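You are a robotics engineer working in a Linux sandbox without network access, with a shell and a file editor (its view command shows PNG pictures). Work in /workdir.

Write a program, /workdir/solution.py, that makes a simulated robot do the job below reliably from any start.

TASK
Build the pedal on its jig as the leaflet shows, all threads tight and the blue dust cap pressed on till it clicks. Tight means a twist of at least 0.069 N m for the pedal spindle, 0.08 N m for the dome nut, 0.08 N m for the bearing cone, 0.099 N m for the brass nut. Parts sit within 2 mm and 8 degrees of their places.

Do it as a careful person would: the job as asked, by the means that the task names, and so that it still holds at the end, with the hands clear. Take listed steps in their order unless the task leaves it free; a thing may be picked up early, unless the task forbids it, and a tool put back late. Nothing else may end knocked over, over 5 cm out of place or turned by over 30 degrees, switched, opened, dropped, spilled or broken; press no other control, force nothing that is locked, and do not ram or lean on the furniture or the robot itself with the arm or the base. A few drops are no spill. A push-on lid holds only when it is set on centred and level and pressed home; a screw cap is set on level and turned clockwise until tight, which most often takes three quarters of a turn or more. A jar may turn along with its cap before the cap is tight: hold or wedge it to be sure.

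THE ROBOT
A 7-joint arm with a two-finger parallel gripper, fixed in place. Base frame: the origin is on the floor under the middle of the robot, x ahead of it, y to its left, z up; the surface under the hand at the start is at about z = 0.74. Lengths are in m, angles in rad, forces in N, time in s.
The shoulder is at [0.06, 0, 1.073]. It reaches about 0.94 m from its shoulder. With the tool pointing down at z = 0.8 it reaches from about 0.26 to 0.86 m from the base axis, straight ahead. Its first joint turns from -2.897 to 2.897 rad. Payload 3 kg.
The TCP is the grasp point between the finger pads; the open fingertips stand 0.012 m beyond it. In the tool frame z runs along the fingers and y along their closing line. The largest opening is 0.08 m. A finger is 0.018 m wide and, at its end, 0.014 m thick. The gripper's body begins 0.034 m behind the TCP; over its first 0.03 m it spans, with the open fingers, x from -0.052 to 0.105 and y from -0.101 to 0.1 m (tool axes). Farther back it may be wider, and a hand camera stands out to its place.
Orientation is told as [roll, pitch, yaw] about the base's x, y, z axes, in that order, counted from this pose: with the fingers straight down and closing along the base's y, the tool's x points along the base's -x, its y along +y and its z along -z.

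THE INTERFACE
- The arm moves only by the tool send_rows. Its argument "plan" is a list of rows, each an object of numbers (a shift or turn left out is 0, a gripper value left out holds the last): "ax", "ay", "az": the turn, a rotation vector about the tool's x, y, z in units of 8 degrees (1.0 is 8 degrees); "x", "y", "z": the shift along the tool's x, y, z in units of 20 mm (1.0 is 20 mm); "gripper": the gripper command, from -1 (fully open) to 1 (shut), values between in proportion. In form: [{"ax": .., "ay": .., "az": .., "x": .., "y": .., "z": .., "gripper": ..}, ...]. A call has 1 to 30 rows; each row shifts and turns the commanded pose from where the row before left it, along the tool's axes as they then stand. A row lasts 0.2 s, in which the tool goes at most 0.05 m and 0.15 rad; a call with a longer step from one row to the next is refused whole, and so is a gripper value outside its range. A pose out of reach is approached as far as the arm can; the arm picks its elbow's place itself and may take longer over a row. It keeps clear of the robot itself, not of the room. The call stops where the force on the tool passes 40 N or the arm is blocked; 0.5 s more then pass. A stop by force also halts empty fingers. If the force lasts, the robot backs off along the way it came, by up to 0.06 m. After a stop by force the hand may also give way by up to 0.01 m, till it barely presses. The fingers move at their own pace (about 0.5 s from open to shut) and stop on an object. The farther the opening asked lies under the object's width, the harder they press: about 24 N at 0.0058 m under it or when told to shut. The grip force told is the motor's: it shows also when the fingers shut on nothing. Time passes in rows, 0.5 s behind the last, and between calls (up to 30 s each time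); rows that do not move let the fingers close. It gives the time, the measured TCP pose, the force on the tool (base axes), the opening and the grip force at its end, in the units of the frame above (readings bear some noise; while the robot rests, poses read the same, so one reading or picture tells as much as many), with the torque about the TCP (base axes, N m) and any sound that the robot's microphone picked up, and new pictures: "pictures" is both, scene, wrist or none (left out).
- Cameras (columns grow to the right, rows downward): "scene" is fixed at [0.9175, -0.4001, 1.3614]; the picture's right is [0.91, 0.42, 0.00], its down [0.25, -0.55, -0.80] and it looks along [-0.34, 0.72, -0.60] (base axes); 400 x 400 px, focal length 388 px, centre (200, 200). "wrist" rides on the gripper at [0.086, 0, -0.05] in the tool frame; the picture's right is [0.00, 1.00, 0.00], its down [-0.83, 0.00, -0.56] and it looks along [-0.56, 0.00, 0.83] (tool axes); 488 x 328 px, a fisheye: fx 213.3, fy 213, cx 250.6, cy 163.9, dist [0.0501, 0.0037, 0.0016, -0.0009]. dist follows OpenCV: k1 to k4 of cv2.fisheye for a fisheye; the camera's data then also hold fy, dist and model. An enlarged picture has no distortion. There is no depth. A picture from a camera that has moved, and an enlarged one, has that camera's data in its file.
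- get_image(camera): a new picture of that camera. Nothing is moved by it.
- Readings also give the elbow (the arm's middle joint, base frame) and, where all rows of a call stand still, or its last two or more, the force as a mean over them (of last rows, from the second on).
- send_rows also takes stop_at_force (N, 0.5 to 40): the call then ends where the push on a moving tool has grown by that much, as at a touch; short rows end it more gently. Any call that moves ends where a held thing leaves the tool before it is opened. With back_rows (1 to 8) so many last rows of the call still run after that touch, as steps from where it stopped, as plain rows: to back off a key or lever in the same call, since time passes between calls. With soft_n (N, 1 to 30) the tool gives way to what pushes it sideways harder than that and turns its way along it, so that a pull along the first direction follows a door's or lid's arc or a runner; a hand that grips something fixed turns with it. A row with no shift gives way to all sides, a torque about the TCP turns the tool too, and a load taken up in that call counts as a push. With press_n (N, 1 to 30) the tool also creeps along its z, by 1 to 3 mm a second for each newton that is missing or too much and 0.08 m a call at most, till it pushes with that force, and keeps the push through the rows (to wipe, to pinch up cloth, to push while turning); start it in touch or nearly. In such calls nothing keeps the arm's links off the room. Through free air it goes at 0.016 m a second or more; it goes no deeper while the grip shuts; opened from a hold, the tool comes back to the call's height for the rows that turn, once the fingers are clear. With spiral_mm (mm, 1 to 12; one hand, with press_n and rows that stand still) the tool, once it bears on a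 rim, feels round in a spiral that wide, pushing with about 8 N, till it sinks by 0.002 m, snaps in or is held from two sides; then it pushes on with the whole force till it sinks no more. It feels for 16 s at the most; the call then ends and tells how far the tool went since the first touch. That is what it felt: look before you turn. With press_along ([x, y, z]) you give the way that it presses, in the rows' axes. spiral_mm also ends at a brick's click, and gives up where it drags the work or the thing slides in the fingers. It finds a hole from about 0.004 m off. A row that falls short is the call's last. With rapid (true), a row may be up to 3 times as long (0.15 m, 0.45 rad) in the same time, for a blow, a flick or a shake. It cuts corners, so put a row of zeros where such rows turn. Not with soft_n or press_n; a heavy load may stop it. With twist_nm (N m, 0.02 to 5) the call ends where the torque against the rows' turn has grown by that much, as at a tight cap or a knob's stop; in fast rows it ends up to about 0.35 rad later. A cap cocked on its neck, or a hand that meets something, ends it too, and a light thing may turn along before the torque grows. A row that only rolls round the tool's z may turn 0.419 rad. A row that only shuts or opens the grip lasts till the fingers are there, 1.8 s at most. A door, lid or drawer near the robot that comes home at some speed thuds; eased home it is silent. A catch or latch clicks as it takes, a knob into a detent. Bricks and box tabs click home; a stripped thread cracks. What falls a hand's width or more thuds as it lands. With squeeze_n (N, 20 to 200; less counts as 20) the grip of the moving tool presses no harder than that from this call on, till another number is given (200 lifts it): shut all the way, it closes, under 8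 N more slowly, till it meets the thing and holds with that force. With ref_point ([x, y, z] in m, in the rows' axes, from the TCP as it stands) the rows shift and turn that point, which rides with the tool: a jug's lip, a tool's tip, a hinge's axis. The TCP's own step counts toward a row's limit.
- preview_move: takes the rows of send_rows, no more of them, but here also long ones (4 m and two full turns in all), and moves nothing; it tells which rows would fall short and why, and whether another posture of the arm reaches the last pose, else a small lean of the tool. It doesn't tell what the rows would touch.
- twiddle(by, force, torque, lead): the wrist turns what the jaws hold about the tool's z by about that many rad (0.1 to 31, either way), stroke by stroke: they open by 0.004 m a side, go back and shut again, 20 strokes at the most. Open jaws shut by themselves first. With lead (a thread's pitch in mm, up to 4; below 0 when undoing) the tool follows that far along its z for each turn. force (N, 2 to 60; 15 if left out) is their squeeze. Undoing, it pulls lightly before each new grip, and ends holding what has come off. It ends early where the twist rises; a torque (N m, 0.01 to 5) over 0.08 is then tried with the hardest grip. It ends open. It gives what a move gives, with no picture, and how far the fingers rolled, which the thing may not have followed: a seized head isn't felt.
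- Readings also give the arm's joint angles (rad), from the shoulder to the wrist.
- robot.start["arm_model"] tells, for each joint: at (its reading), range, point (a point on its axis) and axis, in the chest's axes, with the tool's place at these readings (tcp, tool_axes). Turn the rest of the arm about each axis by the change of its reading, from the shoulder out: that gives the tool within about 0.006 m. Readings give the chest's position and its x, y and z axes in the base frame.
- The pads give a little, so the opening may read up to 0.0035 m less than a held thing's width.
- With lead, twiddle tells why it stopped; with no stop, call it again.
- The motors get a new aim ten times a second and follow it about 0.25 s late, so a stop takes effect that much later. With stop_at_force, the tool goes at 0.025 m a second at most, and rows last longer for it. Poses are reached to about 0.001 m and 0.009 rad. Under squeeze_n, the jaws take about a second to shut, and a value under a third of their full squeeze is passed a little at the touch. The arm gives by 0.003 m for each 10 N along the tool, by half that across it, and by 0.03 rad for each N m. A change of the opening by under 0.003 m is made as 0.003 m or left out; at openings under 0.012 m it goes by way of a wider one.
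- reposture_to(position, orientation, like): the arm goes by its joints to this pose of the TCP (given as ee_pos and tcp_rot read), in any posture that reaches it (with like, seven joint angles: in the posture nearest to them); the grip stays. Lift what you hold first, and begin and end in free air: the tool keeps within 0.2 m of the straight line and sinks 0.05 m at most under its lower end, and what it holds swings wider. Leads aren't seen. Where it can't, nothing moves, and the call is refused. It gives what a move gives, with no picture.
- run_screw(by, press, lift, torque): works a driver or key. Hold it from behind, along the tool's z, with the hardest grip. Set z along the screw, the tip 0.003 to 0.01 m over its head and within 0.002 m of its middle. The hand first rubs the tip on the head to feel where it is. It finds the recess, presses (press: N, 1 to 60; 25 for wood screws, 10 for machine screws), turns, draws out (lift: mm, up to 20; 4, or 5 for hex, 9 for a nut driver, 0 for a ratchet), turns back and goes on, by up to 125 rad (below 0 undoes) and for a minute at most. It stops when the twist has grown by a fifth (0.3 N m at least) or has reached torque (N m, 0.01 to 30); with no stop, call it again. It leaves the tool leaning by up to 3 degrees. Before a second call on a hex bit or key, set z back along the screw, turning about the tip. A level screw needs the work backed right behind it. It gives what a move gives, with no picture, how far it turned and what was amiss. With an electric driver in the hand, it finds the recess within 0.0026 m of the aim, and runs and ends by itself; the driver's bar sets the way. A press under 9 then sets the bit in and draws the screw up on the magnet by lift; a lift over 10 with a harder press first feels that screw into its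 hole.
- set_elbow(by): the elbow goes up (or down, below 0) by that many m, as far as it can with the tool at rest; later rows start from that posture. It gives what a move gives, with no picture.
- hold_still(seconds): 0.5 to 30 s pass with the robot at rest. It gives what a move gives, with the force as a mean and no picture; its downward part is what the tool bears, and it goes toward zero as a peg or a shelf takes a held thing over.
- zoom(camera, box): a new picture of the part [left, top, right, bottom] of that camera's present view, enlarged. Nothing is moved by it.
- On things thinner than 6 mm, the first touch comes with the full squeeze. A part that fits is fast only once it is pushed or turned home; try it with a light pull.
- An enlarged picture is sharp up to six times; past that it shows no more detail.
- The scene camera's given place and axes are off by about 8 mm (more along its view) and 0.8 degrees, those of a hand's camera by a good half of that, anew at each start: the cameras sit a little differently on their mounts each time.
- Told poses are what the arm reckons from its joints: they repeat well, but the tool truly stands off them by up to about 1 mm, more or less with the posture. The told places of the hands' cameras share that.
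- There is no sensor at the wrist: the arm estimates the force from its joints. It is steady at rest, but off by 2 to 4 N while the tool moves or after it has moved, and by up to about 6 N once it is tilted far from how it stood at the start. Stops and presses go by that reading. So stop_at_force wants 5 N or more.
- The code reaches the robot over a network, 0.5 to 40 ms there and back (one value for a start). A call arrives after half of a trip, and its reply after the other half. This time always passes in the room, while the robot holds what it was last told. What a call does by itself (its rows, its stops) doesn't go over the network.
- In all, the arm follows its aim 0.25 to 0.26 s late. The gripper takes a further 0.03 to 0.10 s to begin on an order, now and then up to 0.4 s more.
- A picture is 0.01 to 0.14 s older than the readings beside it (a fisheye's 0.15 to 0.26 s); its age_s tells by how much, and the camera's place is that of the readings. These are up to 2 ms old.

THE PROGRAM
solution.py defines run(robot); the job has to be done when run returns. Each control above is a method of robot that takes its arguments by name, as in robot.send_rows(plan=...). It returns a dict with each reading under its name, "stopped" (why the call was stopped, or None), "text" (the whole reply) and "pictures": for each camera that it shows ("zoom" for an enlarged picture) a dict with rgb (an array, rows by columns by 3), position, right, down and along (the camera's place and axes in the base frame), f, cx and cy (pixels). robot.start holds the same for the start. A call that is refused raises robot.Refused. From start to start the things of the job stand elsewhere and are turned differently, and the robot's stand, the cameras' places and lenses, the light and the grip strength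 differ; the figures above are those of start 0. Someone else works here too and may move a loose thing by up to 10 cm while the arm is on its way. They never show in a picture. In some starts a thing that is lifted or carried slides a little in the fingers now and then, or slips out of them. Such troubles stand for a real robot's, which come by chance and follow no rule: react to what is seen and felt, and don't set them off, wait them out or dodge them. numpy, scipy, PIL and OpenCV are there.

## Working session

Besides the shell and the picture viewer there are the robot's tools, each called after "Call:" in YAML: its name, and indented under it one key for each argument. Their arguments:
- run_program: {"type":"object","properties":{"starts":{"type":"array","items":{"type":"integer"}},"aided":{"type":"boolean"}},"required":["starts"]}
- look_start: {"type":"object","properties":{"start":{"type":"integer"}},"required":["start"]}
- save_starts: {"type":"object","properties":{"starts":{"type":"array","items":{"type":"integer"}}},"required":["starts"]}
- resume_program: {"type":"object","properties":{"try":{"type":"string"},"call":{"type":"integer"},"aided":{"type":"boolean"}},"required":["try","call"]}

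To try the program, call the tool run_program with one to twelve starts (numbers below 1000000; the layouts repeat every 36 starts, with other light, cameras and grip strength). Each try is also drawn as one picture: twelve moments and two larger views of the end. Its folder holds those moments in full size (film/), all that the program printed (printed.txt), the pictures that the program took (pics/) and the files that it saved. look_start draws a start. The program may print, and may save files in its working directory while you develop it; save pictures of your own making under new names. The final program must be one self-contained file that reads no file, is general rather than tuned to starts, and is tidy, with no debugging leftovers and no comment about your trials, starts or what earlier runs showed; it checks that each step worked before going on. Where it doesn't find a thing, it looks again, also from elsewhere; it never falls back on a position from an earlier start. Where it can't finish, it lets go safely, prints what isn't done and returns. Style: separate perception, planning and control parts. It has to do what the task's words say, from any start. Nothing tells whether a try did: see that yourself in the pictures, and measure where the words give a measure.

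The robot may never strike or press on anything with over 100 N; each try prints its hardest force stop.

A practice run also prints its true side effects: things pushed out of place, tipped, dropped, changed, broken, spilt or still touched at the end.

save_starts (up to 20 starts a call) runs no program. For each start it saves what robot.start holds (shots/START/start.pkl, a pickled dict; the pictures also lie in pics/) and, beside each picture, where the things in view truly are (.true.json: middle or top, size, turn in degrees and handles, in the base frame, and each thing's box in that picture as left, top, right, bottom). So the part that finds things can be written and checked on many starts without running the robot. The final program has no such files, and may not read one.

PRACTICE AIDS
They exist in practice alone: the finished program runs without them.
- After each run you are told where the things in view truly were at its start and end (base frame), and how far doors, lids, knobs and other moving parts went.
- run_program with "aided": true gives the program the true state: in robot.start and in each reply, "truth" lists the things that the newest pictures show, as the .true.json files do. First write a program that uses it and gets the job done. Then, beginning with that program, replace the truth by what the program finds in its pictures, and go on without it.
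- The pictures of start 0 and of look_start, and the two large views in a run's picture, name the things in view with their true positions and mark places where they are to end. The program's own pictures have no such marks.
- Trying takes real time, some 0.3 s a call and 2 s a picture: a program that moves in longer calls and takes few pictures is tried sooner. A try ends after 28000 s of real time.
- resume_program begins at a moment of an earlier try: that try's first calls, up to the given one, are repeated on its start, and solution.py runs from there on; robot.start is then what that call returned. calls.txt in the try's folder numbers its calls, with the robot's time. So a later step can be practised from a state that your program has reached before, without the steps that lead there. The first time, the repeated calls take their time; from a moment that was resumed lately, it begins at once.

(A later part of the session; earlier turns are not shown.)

```bash
cd /workdir; cat src/14_kinds.py src/16_steps.py src/20_world.py
```

```text
UNSEEN, WOOD, BOARD, METAL, BLACK, TEAL, BLUE, RED, AMBER, BRASS = range(10)


@dataclass(eq=False)
class Kind:
    """What there is to know about a sort of thing in order to find it and to take it."""

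    shape: Shape
    colour: int
    period: int = 0         # degrees about its axis after which it looks the same; 0 if it is round
    rests: tuple = ()       # directions, other than its axis, that point up when it lies still
    pinches: tuple = ()     # closing line, width and contact points (mm) of each way to grip it; best first
    reversible: bool = False    # whether it works either way up
    squeeze: float = 200    # the hardest grip that it may get (N)
    soft: bool = False      # whether shut jaws would squash it
    give: float = 0         # the share of its width that it loses in a grip
    keyed: bool = False     # whether its holder sets its heading
    makeshifts: tuple = ()  # further pinches for when it has fallen between other things
    props: tuple = ()       # directions that point up when it has fallen onto its edge or against something
    marks: Shape = None     # of a part whose outline stays the same when it is turned over: what does change

    def orientations(self, step, ups=None):
        """Its attitudes on a level surface, about `step` apart."""
        for up in ups or (Z, *self.rests, *self.props):
            on_end = abs(up[2]) == 1
            period = self.period * DEG if on_end else 2 * math.pi
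            for share in steps(period, step)[1:]:
                yield rot(share * period * Z) @ turn_onto(up, Z)

    @property
    def slender(self):
        """Whether it is too thin to be stood on its end."""
        size = self.shape.high - self.shape.low
        return size.min() < 0.22 * size[2]

    def turns(self):
        """The turns about its axis that leave it looking the same."""
        return [Pose(R=rot(angle * DEG * Z)) for angle in range(0, 360, self.period or 15)]

    def twins(self):
        """The same with its reversals."""
        return self.turns + [pose.turned(math.pi * X, self.shape.centre) for pose in self.turns if self.reversible]

    def nearest_twin(self, pose, like):
        """Of the poses that look the same as `pose`, the one nearest to `like`."""
        pose = min((pose @ twin for twin in self.twins), key=lambda twin: twin.gap(like)[1])
        return pose if self.period else Pose(pose.p, turn_onto(like.R[:, 2], pose.R[:, 2]) @ like.R)

    def nearest_rest(self, up):
        """The direction nearest to `up` (its own axes) that points up in one of its rests."""
        turns = [twin.R for twin in self.twins] + [rot(heading(up) * Z)] * (not self.period)
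        return max((R @ unit(rest) for rest in (Z, *self.rests) for R in turns), key=lambda rest: rest @ up)


RING_PROPS = ((0.6, 0, 0.8), (0.92, 0, 0.39))
KINDS = {
    'spindle': Kind(spindle_shape(), BLACK, 0, [(1, 0, -0.09)], [(X, 10.8, [(0, 0, 96), (0, 0, 70)])],
                    makeshifts=[(X, 10.8, [(0, 0, 56), (0, 0, 83), (0, 0, 42)]), (X, 14, [(0, 0, 4)]),
                                (X, 7.7, [(0, 0, 117)])]),
    'seal': Kind(ring_shape(14.1, 10.1, 0, 4.5).done(), RED, 0, [], [(X, 28.2, [(0, 0, 2.6)])], True, 20, True,
                 props=(*RING_PROPS, X)),
    'cage': Kind(cage_shape(), BOARD, 0, [], [(X, 21.6, [(0, 0, 2.5)])], True, 20, props=RING_PROPS),
    'rod plate': Kind(rod_plate_shape(), METAL, 180, [(0, 0.98, -0.18), (0.98, 0, -0.19)],
                      [(X, 65.8, [(0, 0, 68), (0, 0, 50), (0, 0, 30)]), (Y, 5.8, [(30, 0, 66), (30, 0, 40)])]),
    'barrel': Kind(barrel_shape(), METAL, 0, [X], [(X, 17, [(0, 0, 61), (0, 0, 45)])], True,
                   makeshifts=[(X, 17, [(0, 0, 35), (0, 0, 68)]), (Z, 70, [(0, 0, 35)])]),
    'block': Kind(block_shape(), BLACK, 360, [-Z, X, -X, Y, -Y],
                  [(Y, 25.4, [(3, 0, 60), (3, 0, 48), (3, 0, 35), (3, 0, 12)]),
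                   (X, 28.7, [(3.35, 0, 60), (3.35, 0, 45), (3.35, 0, 15)]), (Z, 69.8, [(3, 0, 34.9)])],
                  give=0.028, marks=block_shape(marks_only=True)),
    'reflector': Kind(Shape().prism(box(3.8, 15.9), 0, 57.9).done(), AMBER, 180, [X],
                      [(X, 3.7, [(0, 0, 53.5)]), (Y, 15.6, [(0, 0, 55), (0, 0, 42), (1.9, 0, 46)]),
                       (X, 3.7, [(0, 5, 54.5)])], True, 20, keyed=True,
                      makeshifts=[(Y, 15.6, [(1.9, 0, 35), (1.9, 0, 55)]), (Z, 57.9, [(1.9, 0, 28.95)])]),
    'cup plate': Kind(cup_plate_shape(), METAL, 180, [-Z], [(Y, 34, [(0, 0, 2)]), (Y, 28.2, [(32, 0, 2)])],
                      makeshifts=[(Y, 33.5, [(6, 0, 2)]), (Y, 28.2, [(22, 0, 2), (41, 0, 2)]),
                                  (Z, 5.8, [(0, 10, 2.9)]), (Z, 2.5, [(26, 9, 1.25), (-26, 9, 1.25)])],
                      props=[(0, y, side * z) for y, z in ((0.5, 0.87), (0.87, 0.5)) for side in (1, -1)] + [Y]),
    'dome nut': Kind(dome_nut_shape(), METAL, 60, [-Z, X], [(X, 11, [(0, 0, 5.5)]), (Y, 12.7, [(0, 0, 5)])],
                     makeshifts=[(Z, 12, [(0, 0, 6)])]),
    'cone': Kind(cone_shape(), BLACK, 60, [-Z, (0.96, 0, -0.29)], [(X, 15, [(0, 0, 9.5)]), (Y, 19.5, [(0, 0, 4)])],
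                 makeshifts=[(Z, 12, [(0, 0, 6)])]),
    'washer': Kind(ring_shape(9, 4.8, 0, 2).done(), METAL, 0, [], [(X, 18, [(0, 0, 2)])], True, 20, props=RING_PROPS),
    'brass nut': Kind(Shape(1.0).prism(hexagon(13), 0, 7).circle(4.1, 7).circle(4.1, 0).done(), BRASS, 60,
                      [X], [(X, 13, [(0, 0, 5)]), (Y, 15, [(0, 0, 3.5)])], True,
                      makeshifts=[(Z, 7, [(0, 0, 3.5)])]),
    'cap': Kind(Shape().lathe([(15.5, 0), (15.5, 24.1), (12, 28.1)]).circle(14.05, 0).done(), BLUE, 0,
                [-Z, X], [(X, 31, [(0, 0, 19), (0, 0, 13), (0, 0, 7)])], squeeze=20, soft=True,
                makeshifts=[(Z, 28.1, [(0, 0, 14)])]),
}
JIG = Kind(jig_shape(), TEAL, 360)
LEAFLET = Kind(leaflet_shape(), METAL, 360)

# What each board carries when it is stocked: the part and the place of its foot (mm).
STOCK = ([('seal', -61, -94, 24), ('cage', -1, -94, 22), ('cage', 59, -94, 22), ('cup plate', -1, -42, 24),
          ('barrel', 39, 82, 10), ('spindle', -46, 82, 12), ('rod plate', -1, 17, 17.5)],
         [('washer', 0, -40, 22), ('cone', -58, -40, 20), ('brass nut', 58, -40, 20), ('cap', 58, 20, 10),
          ('reflector', -57.5, 20.5, 10), ('reflector', 0.5, 20.5, 10), ('block', -48, 84, 10), ('block', 38, 83, 10),
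          ('dome nut', -30, -93, 18), ('dome nut', 30, -93, 18)])
BOARDS = (Kind(board_shape([((-61, -94), (12, 24), (9, 28)), ((-1, -94), (9, 22), (5.2, 25)),
                            ((59, -94), (9, 22), (5.2, 25)), ((-1, -42), (9, 24), (4.5, 28)),
                            ((-1, 17), (10, 22), (4.8, 28)), ((39, 82), (5, 30)), ((-46, 82), (12, 31))]), BOARD),
          Kind(board_shape([((0, -40), (7.5, 22), (3.4, 24)), ((-58, -40), (5.3, 20), (3.3, 30)),
                            ((58, -40), (5.3, 20), (3.3, 26)), ((58, 20), (12, 17)),
                            ((-30, -93), (4.5, 18), (2.2, 23)), ((30, -93), (4.5, 18), (2.2, 23)),
                            ((-48, 84), (2.8, 25)), ((38, 83), (2.8, 25))],
                           holders=[(-57.5, 20.5), (0.5, 20.5)]), BOARD))
BLANK = board_shape([])
DECK = 10 * MM      # the thickness of the boards and of the jig's base

TIPS = 12 * MM      # how far the fingers reach beyond the TCP
FINGERS = {side: finger_shape(side) for side in (1, -1)}
PALM = Shape().solid(box(56, 202), -100, box(50, 202), -34).done(halo=0)
HAND = hand_shape()
CAMERA_MOUNT = Pose(np.array([87.55, 0.61, -51.0]) * MM, rot([-0.46816, -0.46731, 1.51953]))


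@dataclass(frozen=True)
class Thread:
    """How a part is screwed on. Heights are in mm."""

    pitch: float
    torque: float       # well above the least that counts as tight (N m)
    bites: float        # height of its foot above the bench where the thread begins to hold it up
    grip: float         # height of the TCP above its foot while it is turned
    lowest: float = 0   # height above the bench under which the turning fingers would meet other parts

    def level(self, foot):
        """The TCP's height for turning the part with its foot at that height."""
        return max(foot + self.grip, self.lowest)


@dataclass(frozen=True)
class Step:
    """A step of the leaflet. Heights are those of the part's foot above the bench, in mm."""

    part: str
    mate: int           # the step whose part it goes onto; None for the jig
    x: float            # its place along the mate's x axis
    turn: float         # degrees between its x axis and the mate's
    entry: float        # where it meets the mate
    release: float      # from where down it may be let go
    seat: float
    thread: Thread = None
    snaps: bool = False
    deepest: float = None   # for a part that would tip the pedal if it were pushed in farther
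    swivel: float = 0       # degrees by which its mate can turn on its own seat
    sway: float = 1         # how far the mate's mouth is apt to lie off its place along the mate's x axis
    lean: float = 0         # of the hand, in degrees, so that it passes the spindle
    better: 'Step' = None   # another way to do the step, taken where there is room for it

    @property
    def rocks(self):
        """Whether the mate belongs to the pedal's body, which has play on the spindle."""
        return self.mate not in (None, 0)


DOME_THREAD = Thread(1.0, 0.13, 145.5, 13.5, 156.5)
STEPS = (
    Step('spindle', None, 0, 0, 46.3, 43, 34.4, Thread(1.2, 0.12, 41.2, 100)),
    Step('seal', 0, 0, 0, 163.3, 135, 55.7, better=Step('seal', 0, 0, 0, 163.3, 58, 55.7, lean=60)),
    Step('cage', 0, 0, 0, 163.3, 135, 61.1),
    Step('rod plate', 0, 0, 0, 159, 64, 60.3),
    Step('barrel', 0, 0, 0, 163.3, 110, 67.4),
    Step('block', 3, 30, 0, 146.1, 108, 67.2, sway=0.15),
    Step('block', 3, -30, 180, 146.1, 108, 67.2, sway=0.15),
    Step('reflector', 5, 13.35, 0, 137, 130, 77, deepest=128, swivel=8),
    Step('reflector', 6, 13.35, 0, 137, 130, 77, deepest=128, swivel=8),
    Step('cup plate', 0, 0, 0, 163.3, 139.5, 137),
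    Step('dome nut', 9, 30, 0, 146.1, 147.2, 139.3, DOME_THREAD),
    Step('dome nut', 9, -30, 0, 146.1, 147.2, 139.3, DOME_THREAD),
    Step('cage', 0, 0, 0, 163.3, 153, 140.2),
    Step('cone', 0, 0, 0, 163.3, 157, 142.6, Thread(1.0, 0.13, 149.5, 18.5)),
    Step('washer', 0, 0, 0, 163.3, 160, 154.5),
    Step('brass nut', 0, 0, 0, 163.3, 163.8, 156.4, Thread(1.0, 0.16, 162.4, 14.5)),
    Step('cap', 0, 0, 0, 163.3, 147, 139.5, snaps=True),
)
SWEEP = 110 * DEG   # of one stroke on a thread, centred where the jaws close across the pedal


class Thing:
    """Something on the bench. It has no pose while its place is unknown."""

    def __init__(self, name, kind, pose=None, deck=None, home=None):
        self.name, self.kind, self.shape, self.pose = name, kind, kind.shape, pose
        self.deck = deck    # half the length and width of a flat top that things can stand on
        self.home = home    # the board that has a peg for it, and its place there

    @property
    def centre(self):
        return self.pose(self.shape.centre)

    def uprightness(self, pose):
        """1 if it is the right way up in that pose, 0 if it lies and -1 if it is upside down."""
        return abs(pose.R[2, 2]) if self.kind.reversible else pose.R[2, 2]


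class World:
    """What the robot knows of the bench."""

    def __init__(self):
        self.level = 0.74
        self.jig = Thing('jig', JIG, deck=(0.056, 0.037))
        self.leaflet = Thing('leaflet', LEAFLET)
        self.boards = [Thing('board', kind, deck=(0.087, 0.117)) for kind in BOARDS]
        self.clutter = []
        self.built = []         # the parts of the steps that are done
        self.mirages = []       # kinds and places of parts that a near look did not bear out
        self.table = None       # the corners of the table's top
        self.parts = [Thing(name, KINDS[name], home=(board, np.array(place) * MM))
                      for board, stock in zip(self.boards, STOCK) for name, *place in stock]

    def known(self, without=()):
        things = [self.jig, self.leaflet] + self.boards + self.clutter + self.parts
        return [thing for thing in things if thing.pose is not None and thing not in without]

    def bodies(self, without=()):
        return [(thing.shape, thing.pose) for thing in self.known(without)]

    def floor(self, points):
        """Height of the table, board or jig base under each point."""
        heights = np.full(np.shape(points)[:-1], self.level)
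        for thing in [self.jig] + self.boards:
            if thing.pose is not None:
                local = (points - thing.pose.p) @ thing.pose.R
                heights[(np.abs(local[..., :2]) < thing.deck).all(-1)] = self.level + DECK
        return heights

    def wall_distance(self, point):
        """How far a point lies short of the wall, which is taken to begin a little way behind the leaflet."""
        return math.inf if self.jig.pose is None else 0.46 - self.jig.pose.inv()(point)[1]

    def edge_distance(self, point):
        """How far a point lies within the edge of the table."""
        return cv2.pointPolygonTest(np.float32(self.table[:, :2]), point[:2], True)

    def taken(self, part, pose):
        """Whether another part fills the room that this one would take in that pose."""
        core = pose(part.shape.core)
        return any(np.mean(other.shape.distance(other.pose.inv()(core)) < 0) > 0.6
                   for other in self.parts if other is not part and other.pose is not None)

    def covered(self, part, pose):
        """Whether another part would keep this one from being lifted straight up from that pose."""
        middle = pose(part.shape.centre)
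        overhead = [(shape, other) for shape, other in self.bodies([part]) if other(shape.hull)[:, 2].min() > middle[2]]
        return hidden_from(middle + 10 * Z, pose(part.shape.core), overhead).any()

    def letdowns(self, part, pose):
        """How often such a part was looked for in vain near that pose."""
        centre = pose(part.shape.centre)
        return sum(kind is part.kind and np.linalg.norm(place - centre) < 0.012 for kind, place in self.mirages)

    def bears(self, part, pose):
        """Whether the part could lie there, on the table or on something that stands on it."""
        corners = pose(part.shape.hull)
        on_table = self.edge_distance(pose(part.shape.centre)) > -6 * MM
        return on_table and -6 * MM < (corners[:, 2] - self.floor(corners)).min() < 6 * MM

    def loose(self):
        return [part for part in self.parts if part not in self.built]

    def strays(self):
        return [part for part in self.loose() if part.pose is not None and not self.on_peg(part)]

    def fixed(self):
        return [self.jig, self.leaflet] + self.boards + self.built

    def part_for(self, step):
        return next(part for part in self.loose() if part.name == step.part)

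    def peg(self, part):
        board, place = part.home
        return board.pose @ Pose(place)

    def on_peg(self, part, within=8 * MM):
        return part.pose is not None and np.linalg.norm(self.peg(part)(part.shape.centre) - part.centre) < within

    def mate(self, step):
        return self.jig if step.mate is None else self.built[step.mate]

    def seat(self, step, height=None):
        """The pose of a step's part in line with its mate's mouth, at its seat or another height (mm)."""
        mate = self.mate(step).pose
        mouth = mate([step.x * MM, 0, self.level + step.entry * MM - mate.p[2]])
        height = step.seat if height is None else height
        yaw = mate.yaw if self.mate(step).kind.period else self.jig.pose.yaw
        return upright([*mouth[:2], self.level + height * MM], yaw + step.turn * DEG)

    def move_mate(self, step, entry):
        """Notes that the step's entry has been seen at that pose, if its mate is one that can move."""
        if step.rocks:
            mate = self.mate(step)
            mate.pose = entry @ self.seat(step, step.entry).inv() @ mate.pose

    def nominal(self, step):
        """The seat of a step's part if nothing had any play."""
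        mate = self.jig.pose if step.mate is None else self.nominal(STEPS[step.mate])
        return upright([*mate(step.x * MM * X)[:2], self.level + step.seat * MM], mate.yaw + step.turn * DEG)

    def height(self, pose):
        """Of a pose above the bench, in mm."""
        return (pose.p[2] - self.level) / MM

    def in_line(self, part, step, below):
        """Whether the part stands in line with its seat, with its foot under that height."""
        if part.pose is None:
            return False
        nominal = self.nominal(step)
        off = np.linalg.norm((part.centre - nominal(part.shape.centre))[:2])
        turn = part.pose.gap(nominal)[1] if part.kind.period == 360 else part.pose.tilt
        return (off < (4.5 if step.x or step.thread else 2.5) * MM and turn < (15 if step.thread else 8) * DEG
                and step.seat - 2 < self.height(part.pose) < below)

    def support(self, part, point):
        """The height of what a part would rest on at that point: a peg of its kind, or the floor."""
        pegs = [self.peg(other).p for other in self.parts if other.kind is part.kind]
        return next((peg[2] for peg in pegs if np.linalg.norm((peg - point)[:2]) < 6 * MM), self.floor(point))

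    def settled(self, part, pose, sight=Z):
        """The nearest pose along a line of sight in which the part rests flat on something, or None."""
        centre = pose(part.shape.centre)
        R = turn_onto(pose.R @ part.kind.nearest_rest(pose.R[2]), Z) @ pose.R
        if part.kind.keyed and self.on_peg(part):
            R = self.peg(part).R
        pose = Pose(centre - R @ part.shape.centre, R)
        lowest = pose(part.shape.hull)[:, 2].min()
        for reach in sorted(np.arange(-24, 25, 2) * MM, key=abs):
            height = self.support(part, centre + reach * sight / sight[2])
            if abs(lowest + reach - height) < 1.1 * MM:
                return pose.shifted((height - lowest) * sight / sight[2])
        return None

    def toppled(self, part):
        """The pose of a part that has been let go, once it has tipped over its lowest corner to the nearest rest."""
        pose, corners = part.pose, part.pose(part.shape.hull)
        turn = rotvec(turn_onto(pose.R @ part.kind.nearest_rest(pose.R[2]), Z))
        return self.settled(part, pose.turned(turn, corners[corners[:, 2].argmin()])) or pose
```

```bash
cd /workdir; cat src/64_scout.py src/66_build.py
```

```text
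# Places of the camera and middles of its pictures for an overview (jig's frame), a second choice after the first.
OVERVIEWS = ([((0.22, -0.18), 0.12, 0.62), ((-0.02, -0.18), -0.02, 0.76), ((-0.26, -0.18), -0.2, 0.62)],
             [((0.32, 0.03), 0.18, 0.62), ((0.05, 0.02), 0, 0.9), ((-0.32, 0.03), -0.3, 0.62)])
# Heading (from the jig's y axis), lean, distance and height of the camera for each calibration view.
JIG_VIEWS = ((0, 20, 0.19, 0.19), (55, 0, 0.1, 0.2), (105, 0, 0.1, 0.19), (0, 0, 0.09, 0.19), (-55, 0, 0.1, 0.2),
             (-105, 0, 0.1, 0.19))


def eyes(views):
    return [view.pose.p for view in views]


class Scout:
    """Moves the camera about and keeps the picture of the world up to date."""

    def __init__(self, robot, hand):
        self.robot, self.hand = robot, hand
        self.arm, self.planner, self.world = hand.arm, hand.planner, hand.world
        self.eye = Eye(robot, self.arm)
        self.overviews = 0
        self.missing = []       # the parts that the last survey did not find

    def stand(self, eye, yaw, lean=0.0):
        """Takes the camera to a point or near it, if it can."""
        station = self.planner.station(self.planner.space(), eye, yaw, lean)
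        if station:
            self.hand.travel(*station, 0.08)
        return bool(station)

    def picture(self, points, margin=6 * MM):
        view = self.eye.close(points, margin)
        if view is None:
            raise Trouble('the camera cannot see the place')
        return view

    def sightings(self):
        """Places where the jig seems to be: in the scene picture, then in pictures from around the robot."""
        level = self.world.level
        yield spot_jig(View(self.robot.get_image(camera='scene')['pictures']['scene']), level)
        for bearing in heading(self.robot.start['ee_pos']) + np.array([0, -35, 35]) * DEG:
            if self.stand(0.45 * along(bearing) + (level + 0.42) * Z, bearing):
                yield spot_jig(self.eye.wide(), level)

    def find_jig(self):
        for fit, point in self.sightings():
            bearing = heading(point)
            if fit > 0.25 and self.stand(point - 0.15 * along(bearing) + 0.38 * Z, bearing):
                view = self.eye.panorama(upright(point, bearing), (0.28, 0.28))
                score, pose = search(JIG, [view], [Pose(point, R) for R in attitudes(JIG)], 0.045, level=True)
                if score > LIKELY:
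                    self.world.jig.pose = pose
                    return
        raise Trouble('the jig was not found')

    def overview(self, stations):
        """Pictures of the whole bench, each time from slightly different places."""
        jig, views, aside = self.world.jig.pose, [], min(self.overviews, 1) * 0.05 * along(2.4 * self.overviews)
        self.overviews += 1
        for place, middle, width in stations:
            if self.stand(jig([*place, 0.39]) + aside, jig.yaw + math.pi / 2):
                views.append(self.eye.panorama(jig @ Pose([middle, 0.06, 0]), (width, 0.62)))
        return views

    def calibrate(self):
        """Looks at the jig from several sides and at the fingers, and solves for the camera and the arm."""
        arm, jig, jig_views, finger_views = self.arm, self.world.jig, [], []
        for opening, sides in ((0.02, [0]), (0.05, [1, -1]), (0.08, [1, -1])):
            arm.grip(opening)
            finger_views += [self.picture(arm.pose(side * (opening / 2 + 0.006) * Y), 0.022) for side in sides]
        for extra in (0, 25):
            for turn, lean, distance, height in JIG_VIEWS:
                yaw = jig.pose.yaw + (90 + turn + extra) * DEG
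                if self.stand(jig.pose.p - distance * along(yaw) + height * Z, yaw, lean * DEG):
                    jig_views.append(self.picture(jig.pose(JIG.shape.hull), 12 * MM))
            jig.pose = arm.calibration.solve(jig.pose, jig_views, finger_views)
            if len(jig_views) > 3 and edge_support(JIG.shape, jig.pose, jig_views)[0] > 0.55:
                self.world.level = jig.pose.p[2]
                return
        raise Trouble('the camera could not be calibrated')

    def first_survey(self):
        """Finds the jig and what stands around it, calibrates, and then finds the parts."""
        world, views = self.world, []
        self.find_jig()
        for stations in OVERVIEWS:
            views += self.overview(stations)
            if find_fixtures(world, views):
                break
        else:
            raise Trouble('the boards and the leaflet were not found')
        for part in world.parts:
            part.pose = world.peg(part)
        self.calibrate()
        for view in views:
            self.arm.calibration.apply(view)
        self.survey(views)

    def survey(self, views=None):
        """Finds the boards and the loose parts anew, from a second side if any is missing."""
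        world = self.world
        views = views or self.overview(OVERVIEWS[0])
        for part in filter(world.on_peg, world.loose()):
            part.pose = None
        find_fixtures(world, views)
        find_parts(world, views, world.loose())
        missing = [part for part in world.loose() if part.pose is None]
        if missing:
            find_parts(world, views + self.overview(OVERVIEWS[1]), missing, FAINT)
        self.missing = [part for part in missing if part.pose is None]

    def astray(self, part):
        """Whether a part has been lost since the last survey."""
        return part.pose is None and part not in self.missing

    def account(self):
        if any(map(self.astray, self.world.loose())):
            self.survey()

    def visit(self, points, other_eyes=(), margin=12 * MM):
        """A near picture of some points from a good side."""
        viewpoint = self.planner.viewpoint(self.planner.space(), points, self.arm.joints, other_eyes)
        if viewpoint is None:
            raise Trouble('there is no place to look from')
        self.hand.travel(*viewpoint, 0.08)
        return self.picture(points, margin)

    def look_at(self, part):
        """Takes a part's pose anew from near views, and gives those."""
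        views, hints, doubts, points = [], [], 0, part.pose(part.shape.sample)
        enough = SURE if self.world.letdowns(part, part.pose) else CLEAR
        while len(views) < 3:
            views.append(self.visit(points, eyes(views), (12 + 10 * doubts) * MM))
            score, pose, flat = examine(self.world, part, views, hints, doubts)
            hints.append(pose)
            doubtful = score < enough or np.linalg.norm(pose(part.shape.centre) - part.centre) > (8 + 7 * doubts) * MM
            if score > enough and len(views) == 3 or not doubtful and (flat or len(views) > 1):
                part.pose = pose
                return views
            doubts += doubtful
        self.world.mirages.append((part.kind, part.centre))
        part.pose = None
        raise Trouble(f'the {part.name} was not found')

    def confirm(self, part, views):
        """From above a part, refines its pose with one more view."""
        view = self.picture(part.pose(part.shape.hull))
        for fit in (functools.partial(polish, pose=part.pose), examine):
            score, pose, _ = fit(self.world, part, views=views + [view])
            alone, count = likeness(part.kind, pose, [view], self.world.bodies([part]))
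            if score > LIKELY and (count <= 30 or alone > 0.7 * LIKELY):
                break
        else:
            raise Trouble(f'the {part.name} has moved')
        part.pose, planned = part.kind.nearest_twin(pose, part.pose), part.pose
        if not alike(part.kind, pose, planned, 0.2):
            raise Trouble(f'the {part.name} lies otherwise than it seemed')

    def review_hold(self, views=()):
        """Measures how the part sits in the jaws; gives whether that has changed much."""
        hand, shape, grip = self.hand, self.hand.part.shape, self.hand.grip
        self.arm.settle()
        view = self.picture((self.arm.pose @ grip.hold)(shape.hull), 6 * MM + 0.3 * shape.radius)
        hold = measure_hold(hand.part.kind, grip, [view, *views], self.world.bodies())
        hand.grip = Grip(hold, hold.inv()(grip.hold(grip.contact)), grip.width)
        shift = np.linalg.norm(hold(grip.contact) - grip.hold(grip.contact))
        return shift > 1.5 * MM or hold.gap(grip.hold)[1] > 3 * DEG

    def review_entry(self, step, entered=False):
        """Looks at the mouth of a mate and, unless that hides its foot, at the held part.

        Gives whether the part has slid in the jaws, how well the mouth shows, and the step's entry pose.
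        """
        hand, world, mate = self.hand, self.world, self.world.mate(step)
        self.arm.settle()
        mouth, corners = world.seat(step, step.entry).p, mate.pose(mate.shape.hull)
        rim = corners[corners[:, 2] > corners[:, 2].max() - 5 * MM] if step.rocks else []
        view = self.picture([mouth - 0.012 * Z, mouth + HOVER * MM * Z, *rim], 0.012)
        slid = not entered and self.review_hold([view])
        others = world.bodies([mate]) + [(hand.part.shape, view.tool @ hand.grip.hold)]
        return slid, *measure_seat(world, step, [view], others)

    def locate(self, part, step, views, expected):
        """The likeness and pose of a part on the line of its seat, once that line has been checked."""
        world = self.world
        if step.x:
            others = world.bodies([world.mate(step), part]) + [(part.shape, world.seat(step, expected))]
            world.move_mate(step, measure_seat(world, step, views, others)[1])
        return find_in_line(world, part, step, views, expected)

    def inspect(self, part, step, expected):
        """Finds a part on the line of its seat, from two sides or, if in doubt, from three.

        One that may have fallen anywhere has to show plainly, unless the bench was searched for it in vain.
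        """
        world = self.world
        enough = (SURE if step.x else CERTAIN) if self.astray(part) else LIKELY if step.x else SURE
        heights = (step.seat, expected + 6 if part.pose else step.entry)
        points = np.vstack([world.seat(step, height)(part.shape.sample) for height in heights])
        views = [self.visit(points)]
        for _ in range(2):
            views.append(self.visit(points, eyes(views)))
            score, pose = self.locate(part, step, views, expected)
            if score > max(enough, SURE) and abs(world.height(pose) - expected) < 1.2:
                break
        part.pose = pose if score > enough else None


# Shifts (mm, ahead of the camera and to its left) with which a part is tried on its mate.
TRIES = ((0, 0), (0, 0), (1, 0), (-1, 0), (0, 1), (0, -1), (2, 0), (-2, 0))
SEATED = 1.5    # mm above its seat up to which a part counts as home
PROBE = 3.5     # mm by which a part that could tip the pedal is put in before another look


class Builder:
    """Works through the steps of the leaflet."""

    def __init__(self, robot):
        self.refused = robot.Refused
        self.world, self.arm = World(), Arm(robot)
        self.planner = Planner(self.world, self.arm.kinematics)
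        self.hand = Hand(self.arm, self.planner)
        self.scout = Scout(robot, self.hand)

    def build(self):
        self.persist(self.scout.first_survey, 4)
        with contextlib.suppress(Trouble, self.refused):
            self.persist(self.prepare, 8)
        for step in STEPS:
            self.persist(functools.partial(self.perform, step), 8)

    def persist(self, task, attempts):
        """Tries a task until it goes through, freeing the hand after each failure."""
        for attempt in range(attempts):
            try:
                if attempt or self.hand.part:
                    self.free_hand()
                return task()
            except (Trouble, self.refused):
                if attempt == attempts - 1:
                    raise

    def free_hand(self):
        """Puts down what the hand carries, or lets go of what it was turning."""
        if self.hand.part:
            self.set_down()
        else:
            self.arm.grip(min(self.arm.opening + 4 * MM, 0.08))

    def prepare(self):
        """Moves the parts that would be hard to take, or in the way, once the pedal grows."""
        self.scout.account()
        for _ in range(3):
            if not [part for part in self.planner.awkward() if self.clear_away(part)]:
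                return

    def find(self, part):
        """Near views of a part. If its place is unknown, it is sought all over the bench and last at its peg."""
        if part.pose is None:
            self.scout.survey()
        part.pose = part.pose or self.world.peg(part)
        return self.scout.look_at(part)

    def clear_away(self, part):
        """Brings a part to a roomy spot and turns it as upright as can be; gives whether it could be moved."""
        moves = 0
        for _ in range(6):
            views = self.find(part)
            if moves and part.uprightness(part.pose) > 0.9:
                break
            plan = self.planner.transfer(part)
            if plan is None:
                other = self.planner.obstacle(part)
                if not (self.clear_away(other) if other else self.sweep(part) or self.drag(part)):
                    break
            elif moves and part.uprightness(plan.place.tool @ plan.grip.hold) < part.uprightness(part.pose) + 0.3:
                break
            else:
                self.take(part, plan, views)
                self.set_down(plan.place)
                moves += 1
        return moves > 0

    def take(self, part, plan, views):
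        stop, part.pose = plan.pick, plan.pose
        eye = (stop.tool.shifted(stop.rise * Z) @ CAMERA_MOUNT).p
        if all(unit(eye - part.centre) @ unit(view.pose.p - part.centre) > 0.9 for view in views):
            views = views + [self.scout.visit(part.pose(part.shape.core[:20]), [eye])]
        self.hand.hover(stop, stop.opening)
        self.scout.confirm(part, views)
        self.hand.take(part, plan.grip, part.pose @ plan.pose.inv() @ stop.tool, stop.tool.p[2] + stop.rise)

    def set_down(self, stop=None):
        """Leaves the held part at the stop; failing that, on its peg or on a bare spot."""
        hand, part = self.hand, self.hand.part
        for attempt in range(6):
            stop = stop or self.planner.refuge(part, hand.grip, hand.peg if attempt < 4 else None)
            if stop is None:
                break
            goal, top = stop.tool @ hand.grip.hold, stop.tool.p[2] + stop.rise
            hand.hover(stop)
            leeway = max(2.5 * MM, 0.15 * (part.shape.high - part.shape.low)[2])
            if not self.scout.review_hold() and (hand.bring(goal, stop.rise, 8, leeway) or attempt == 5):
                hand.release(stop.opening)
                part.pose = self.world.toppled(part)
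                return hand.rise(max(top, part.pose(part.shape.hull)[:, 2].max() + 0.022))
            hand.rise(top)
            stop = None
        raise Trouble(f'there is no place to put the {part.name} down')

    def sweep(self, part):
        """Pushes a small part out of a corner with a reflector, and puts that back; gives whether there was a way."""
        arm, hand = self.arm, self.hand
        paddle = next((p for p in self.world.loose() if p.name == 'reflector' and self.world.on_peg(p)), None)
        if paddle is None or part.shape.radius > 0.016 or self.planner.transfer(part, self.world.loose(), skews=()):
            return False
        views = self.find(paddle)
        plan = self.planner.sweep(part, paddle)
        if plan is None:
            return False
        self.take(paddle, plan, views)
        stop = plan.place
        hand.hover(stop)
        self.planner.failures.append(stop.tool)
        if not self.scout.review_hold() and hand.bring(stop.tool @ plan.grip.hold, stop.rise, 7):
            push, start = stop.onward[-1].p - stop.tool.p, arm.pose.p
            hand.check(arm.shift(push, 4 * MM, stop_at_force=7), may_touch=True)
            part.pose = part.pose.shifted(arm.pose.p - start - BLADE_GAP * unit(push))
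            part.pose = self.world.settled(part, part.pose) or part.pose
            hand.check(arm.shift(-BLADE_GAP * unit(push)))
        hand.rise(stop.tool.p[2] + stop.rise)
        self.set_down()
        return True

    def drag(self, part):
        """Draws a part out of a corner under the shut fingertips; gives whether there was a way."""
        arm, hand, stop = self.arm, self.hand, self.planner.drag(part)
        if stop is None:
            return False
        hand.hover(stop, 0)
        self.planner.failures.append(stop.tool)
        hand.check(arm.align(stop.tool.shifted(stop.rise * Z), TIPS * Z))
        if hand.lower(stop.tool.p[2] - 6 * MM, 6, 0.8 * MM) < 9 * MM:
            pull, start, down = stop.onward[-1].p - stop.tool.p, arm.pose.p, (-Z @ arm.pose.R).tolist()
            hand.check(arm.shift(pull, 3 * MM, press_n=8, press_along=down), may_touch=True)
            part.pose = part.pose.shifted(arm.pose.p - start)
            part.pose = self.world.settled(part, part.pose) or part.pose
        hand.rise(stop.tool.p[2] + stop.rise)
        return True

    def perform(self, step):
        world, part = self.world, self.world.part_for(step)
        if part.pose is None:
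            self.scout.inspect(part, step, step.seat)
        self.scout.account()
        if not world.in_line(part, step, step.release + 1 if step.thread or step.snaps else step.seat + SEATED):
            self.place(part, *self.fetch(part, step))
        if step.thread:
            self.screw(part, step)
        if step.snaps:
            self.press(part, step)
        if not world.in_line(part, step, step.seat + SEATED):
            raise Trouble(f'the {part.name} is not in its seat')
        world.built.append(part)

    def fetch(self, part, step):
        """Takes a part in a grip that suits its step. Gives the way of doing the step and the plan for it."""
        planner, limit = self.planner, EASY
        for attempt in range(4):
            views = self.find(part)
            plan = step.better and planner.fitting(part, step.better)
            way, plan = (step.better, plan) if plan else (step, planner.fitting(part, step, limit))
            other = None if plan else planner.obstacle(part, step)
            if plan is None and other is None and self.world.on_peg(part):
                plan = planner.fitting(part, step)
            if plan is None and not self.clear_away(other or part):
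                plan = planner.fitting(part, step, UTMOST)
            if plan:
                self.take(part, plan, views)
                return way, plan
            limit = UTMOST if attempt > 1 or part.kind.slender else HARD if attempt or not other else EASY
        raise Trouble(f'there is no way to take the {part.name}')

    def place(self, part, step, plan):
        """Puts the held part onto its mate, gives it the first turn if it has a thread, and lets go."""
        arm, hand, world, thread = self.arm, self.hand, self.world, step.thread
        stop = self.insert(part, step, plan.place, plan.grip)
        stopped = None
        if thread:
            axis, start, sweep = (arm.aim @ hand.grip.hold).p, arm.aim, stop.tool.gap(stop.onward[-1])[1]
            sinking = -thread.pitch * MM * sweep / (2 * math.pi) * Z
            turns = [start.turned(-s * sweep * Z, axis).shifted(s * sinking) for s in steps(sweep, 0.13)]
            stopped = arm.run(turns[1:], squeeze_n=20)
        hand.release(stop.opening)
        expected = thread.bites - thread.pitch / 3 if thread else world.height(part.pose) if step.snaps else step.seat
        part.pose = world.seat(step, expected)
        hand.rise(stop.tool.p[2] + min(stop.rise, 0.04))
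        self.scout.inspect(part, step, expected)
        if stopped or not world.in_line(part, step, step.release + 1):
            raise Trouble(f'the {part.name} did not go on')

    def insert(self, part, step, stop, grip):
        """Lines the held part up over its mate and lowers it as far as the stop; gives the stop that it used."""
        hand, world = self.hand, self.world
        depth, tries = world.seat(step, step.entry).inv() @ stop.tool @ grip.hold, list(TRIES)
        for _ in range(len(TRIES) + 4):
            hand.hover(stop)
            slid, shown, entry = self.scout.review_entry(step)
            world.move_mate(step, entry)
            if slid:
                stop = self.planner.install(self.planner.space(), part, hand.grip, step)
                if stop is None:
                    break
                depth = world.seat(step, step.entry).inv() @ stop.tool @ hand.grip.hold
                continue
            yaw, (ahead, left) = facing(self.arm.pose), tries.pop(0)
            shift = (ahead * along(yaw) + left * along(yaw + math.pi / 2)) * (0.6 if step.deepest else 1) * MM
            if self.slide_on(step, (entry @ depth).shifted(shift), shown):
                return stop
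            hand.rise(stop.tool.p[2] + stop.rise)
            if not tries:
                break
        raise Trouble(f'the {part.name} does not go onto its place')

    def slide_on(self, step, target, shown):
        """Takes the held part from just over its mate straight down to the target; gives whether it went on."""
        arm, hand, world, hold = self.arm, self.hand, self.world, self.hand.grip.hold
        tool, sunk = target @ hold.inv(), (step.entry - world.height(target)) * MM
        hand.check(arm.align(tool.shifted((sunk + 3 * MM) * Z), hold.p, fine=bool(step.deepest)))
        if step.lean and hand.lower(tool.p[2] + 8 * MM, 13) < 2 * MM:
            foot = world.jig.pose.p - target.p
            hand.check(arm.align(tool.shifted([*foot[:2], 8 * MM]), hold.p))
        if step.deepest and (hand.lower(tool.p[2] + sunk - PROBE * MM, 8) > 1.2 * MM or self.tipped(step, shown)):
            return False
        if step.thread:
            hand.lower(tool.p[2] - 2.5 * MM, 7, 2 * MM)
        else:
            hand.lower(tool.p[2] + (0 if step.lean else 0.5) * MM, 13, 2.5 * MM)
        return world.height(arm.pose @ hold) < step.release + 1

    def tipped(self, step, shown):
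        """Whether the held part has pushed its mate over instead of going in."""
        _, still_shown, entry = self.scout.review_entry(step, entered=True)
        return still_shown < 0.7 * shown or entry.gap(self.world.seat(step, step.entry))[0] > 2.5 * MM

    def screw(self, part, step):
        """Runs a part down its thread in quick strokes, and tightens it with strokes that feel the twist."""
        arm, hand, world, thread = self.arm, self.hand, self.world, step.thread
        stop = self.planner.screwing(self.planner.space([part]), step)
        if stop is None:
            raise Trouble(f'there is no room to turn the {part.name}')
        height, advance = world.height(part.pose), thread.pitch / 3

        def start():
            return stop.tool.shifted((thread.level(height) - thread.level(step.seat)) * MM * Z)

        above = Pose(part.pose(part.shape.high[2] * Z) + (TIPS + 6 * MM) * Z, stop.tool.R)
        hand.travel(above, stop.joints, stop.opening)
        hand.check(arm.align(above, TIPS * Z))
        stop.tool = Pose([*arm.aim.p[:2], stop.tool.p[2]], stop.tool.R)
        if hand.lower(start().p[2], 10) > 2.5 * MM:
            raise Trouble(f'the fingers do not pass the {part.name}')
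        while (strokes := min(9, int((height - step.seat - 0.9) / advance))) > 0:
            before = height
            for _ in range(strokes):
                hand.stroke((thread.level(height) - thread.level(height - advance)) * MM, stop.opening)
                height -= advance
            view = self.scout.picture(part.pose(part.shape.hull), 0.012)
            score, part.pose = self.scout.locate(part, step, [view], height)
            if score < LIKELY or strokes > 3 and world.height(part.pose) > (before + height) / 2 + 0.3:
                hand.rise(above.p[2])
                self.scout.inspect(part, step, height)
                if part.pose and world.height(part.pose) > thread.bites:
                    self.place(part, *self.fetch(part, step))
                raise Trouble(f'the {part.name} does not run down its thread')
            height = min(world.height(part.pose), before - advance)
            hand.check(arm.move(start()))
        for _ in range(14):
            if arm.twiddle(by=SWEEP, lead=thread.pitch, torque=thread.torque, force=15):
                hand.rise(above.p[2])
                return self.scout.inspect(part, step, step.seat)
            height = max(height - advance, step.seat)
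            hand.check(arm.move(start(), turn=0.14, openings=[(0, stop.opening)]))
        hand.rise(above.p[2])
        raise Trouble(f'the {part.name} does not get tight')

    def press(self, part, step):
        """Presses a part home with the shut fingertips."""
        arm, hand = self.arm, self.hand
        stop = self.planner.pressing(self.planner.space([part]), step)
        if stop is None:
            raise Trouble(f'there is no room to press the {part.name}')
        hand.hover(stop, 0)
        hand.check(arm.align(stop.tool.shifted(stop.rise * Z), TIPS * Z))
        for force in (28, 36):
            if not self.snapped():
                hand.lower(stop.tool.p[2] - 0.014, force, 1.5 * MM)
                hand.rise(stop.tool.p[2] + stop.rise)
        self.scout.inspect(part, step, step.seat)
        if not self.snapped():
            raise Trouble(f'the {part.name} did not click')

    def snapped(self):
        return any('snap' in sound or 'click' in sound for sound in self.arm.sounds)

    def withdraw(self):
        """Ends with the hand empty, open and well above the bench."""
        hand = self.hand
        with contextlib.suppress(Trouble, self.refused):
            self.persist(self.free_hand, 3)
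        if hand.part:
            with contextlib.suppress(Trouble):
                hand.lower(self.world.level, 6, 2.5 * MM)
                hand.release(hand.grip.width + 6 * MM)
        hand.rise(max(self.arm.pose.p[2], self.world.level + 0.26))


def run(robot):
    builder = Builder(robot)
    for task in (builder.build, builder.withdraw):
        try:
            task()
        except Exception as trouble:    # whatever it is, the hand is still to be freed
            print(f'Stopped: {trouble}.')
    left = [step.part for step in STEPS[len(builder.world.built):]]
    print(f'Not done: {", ".join(left)}.' if left else 'The pedal is built.')
```

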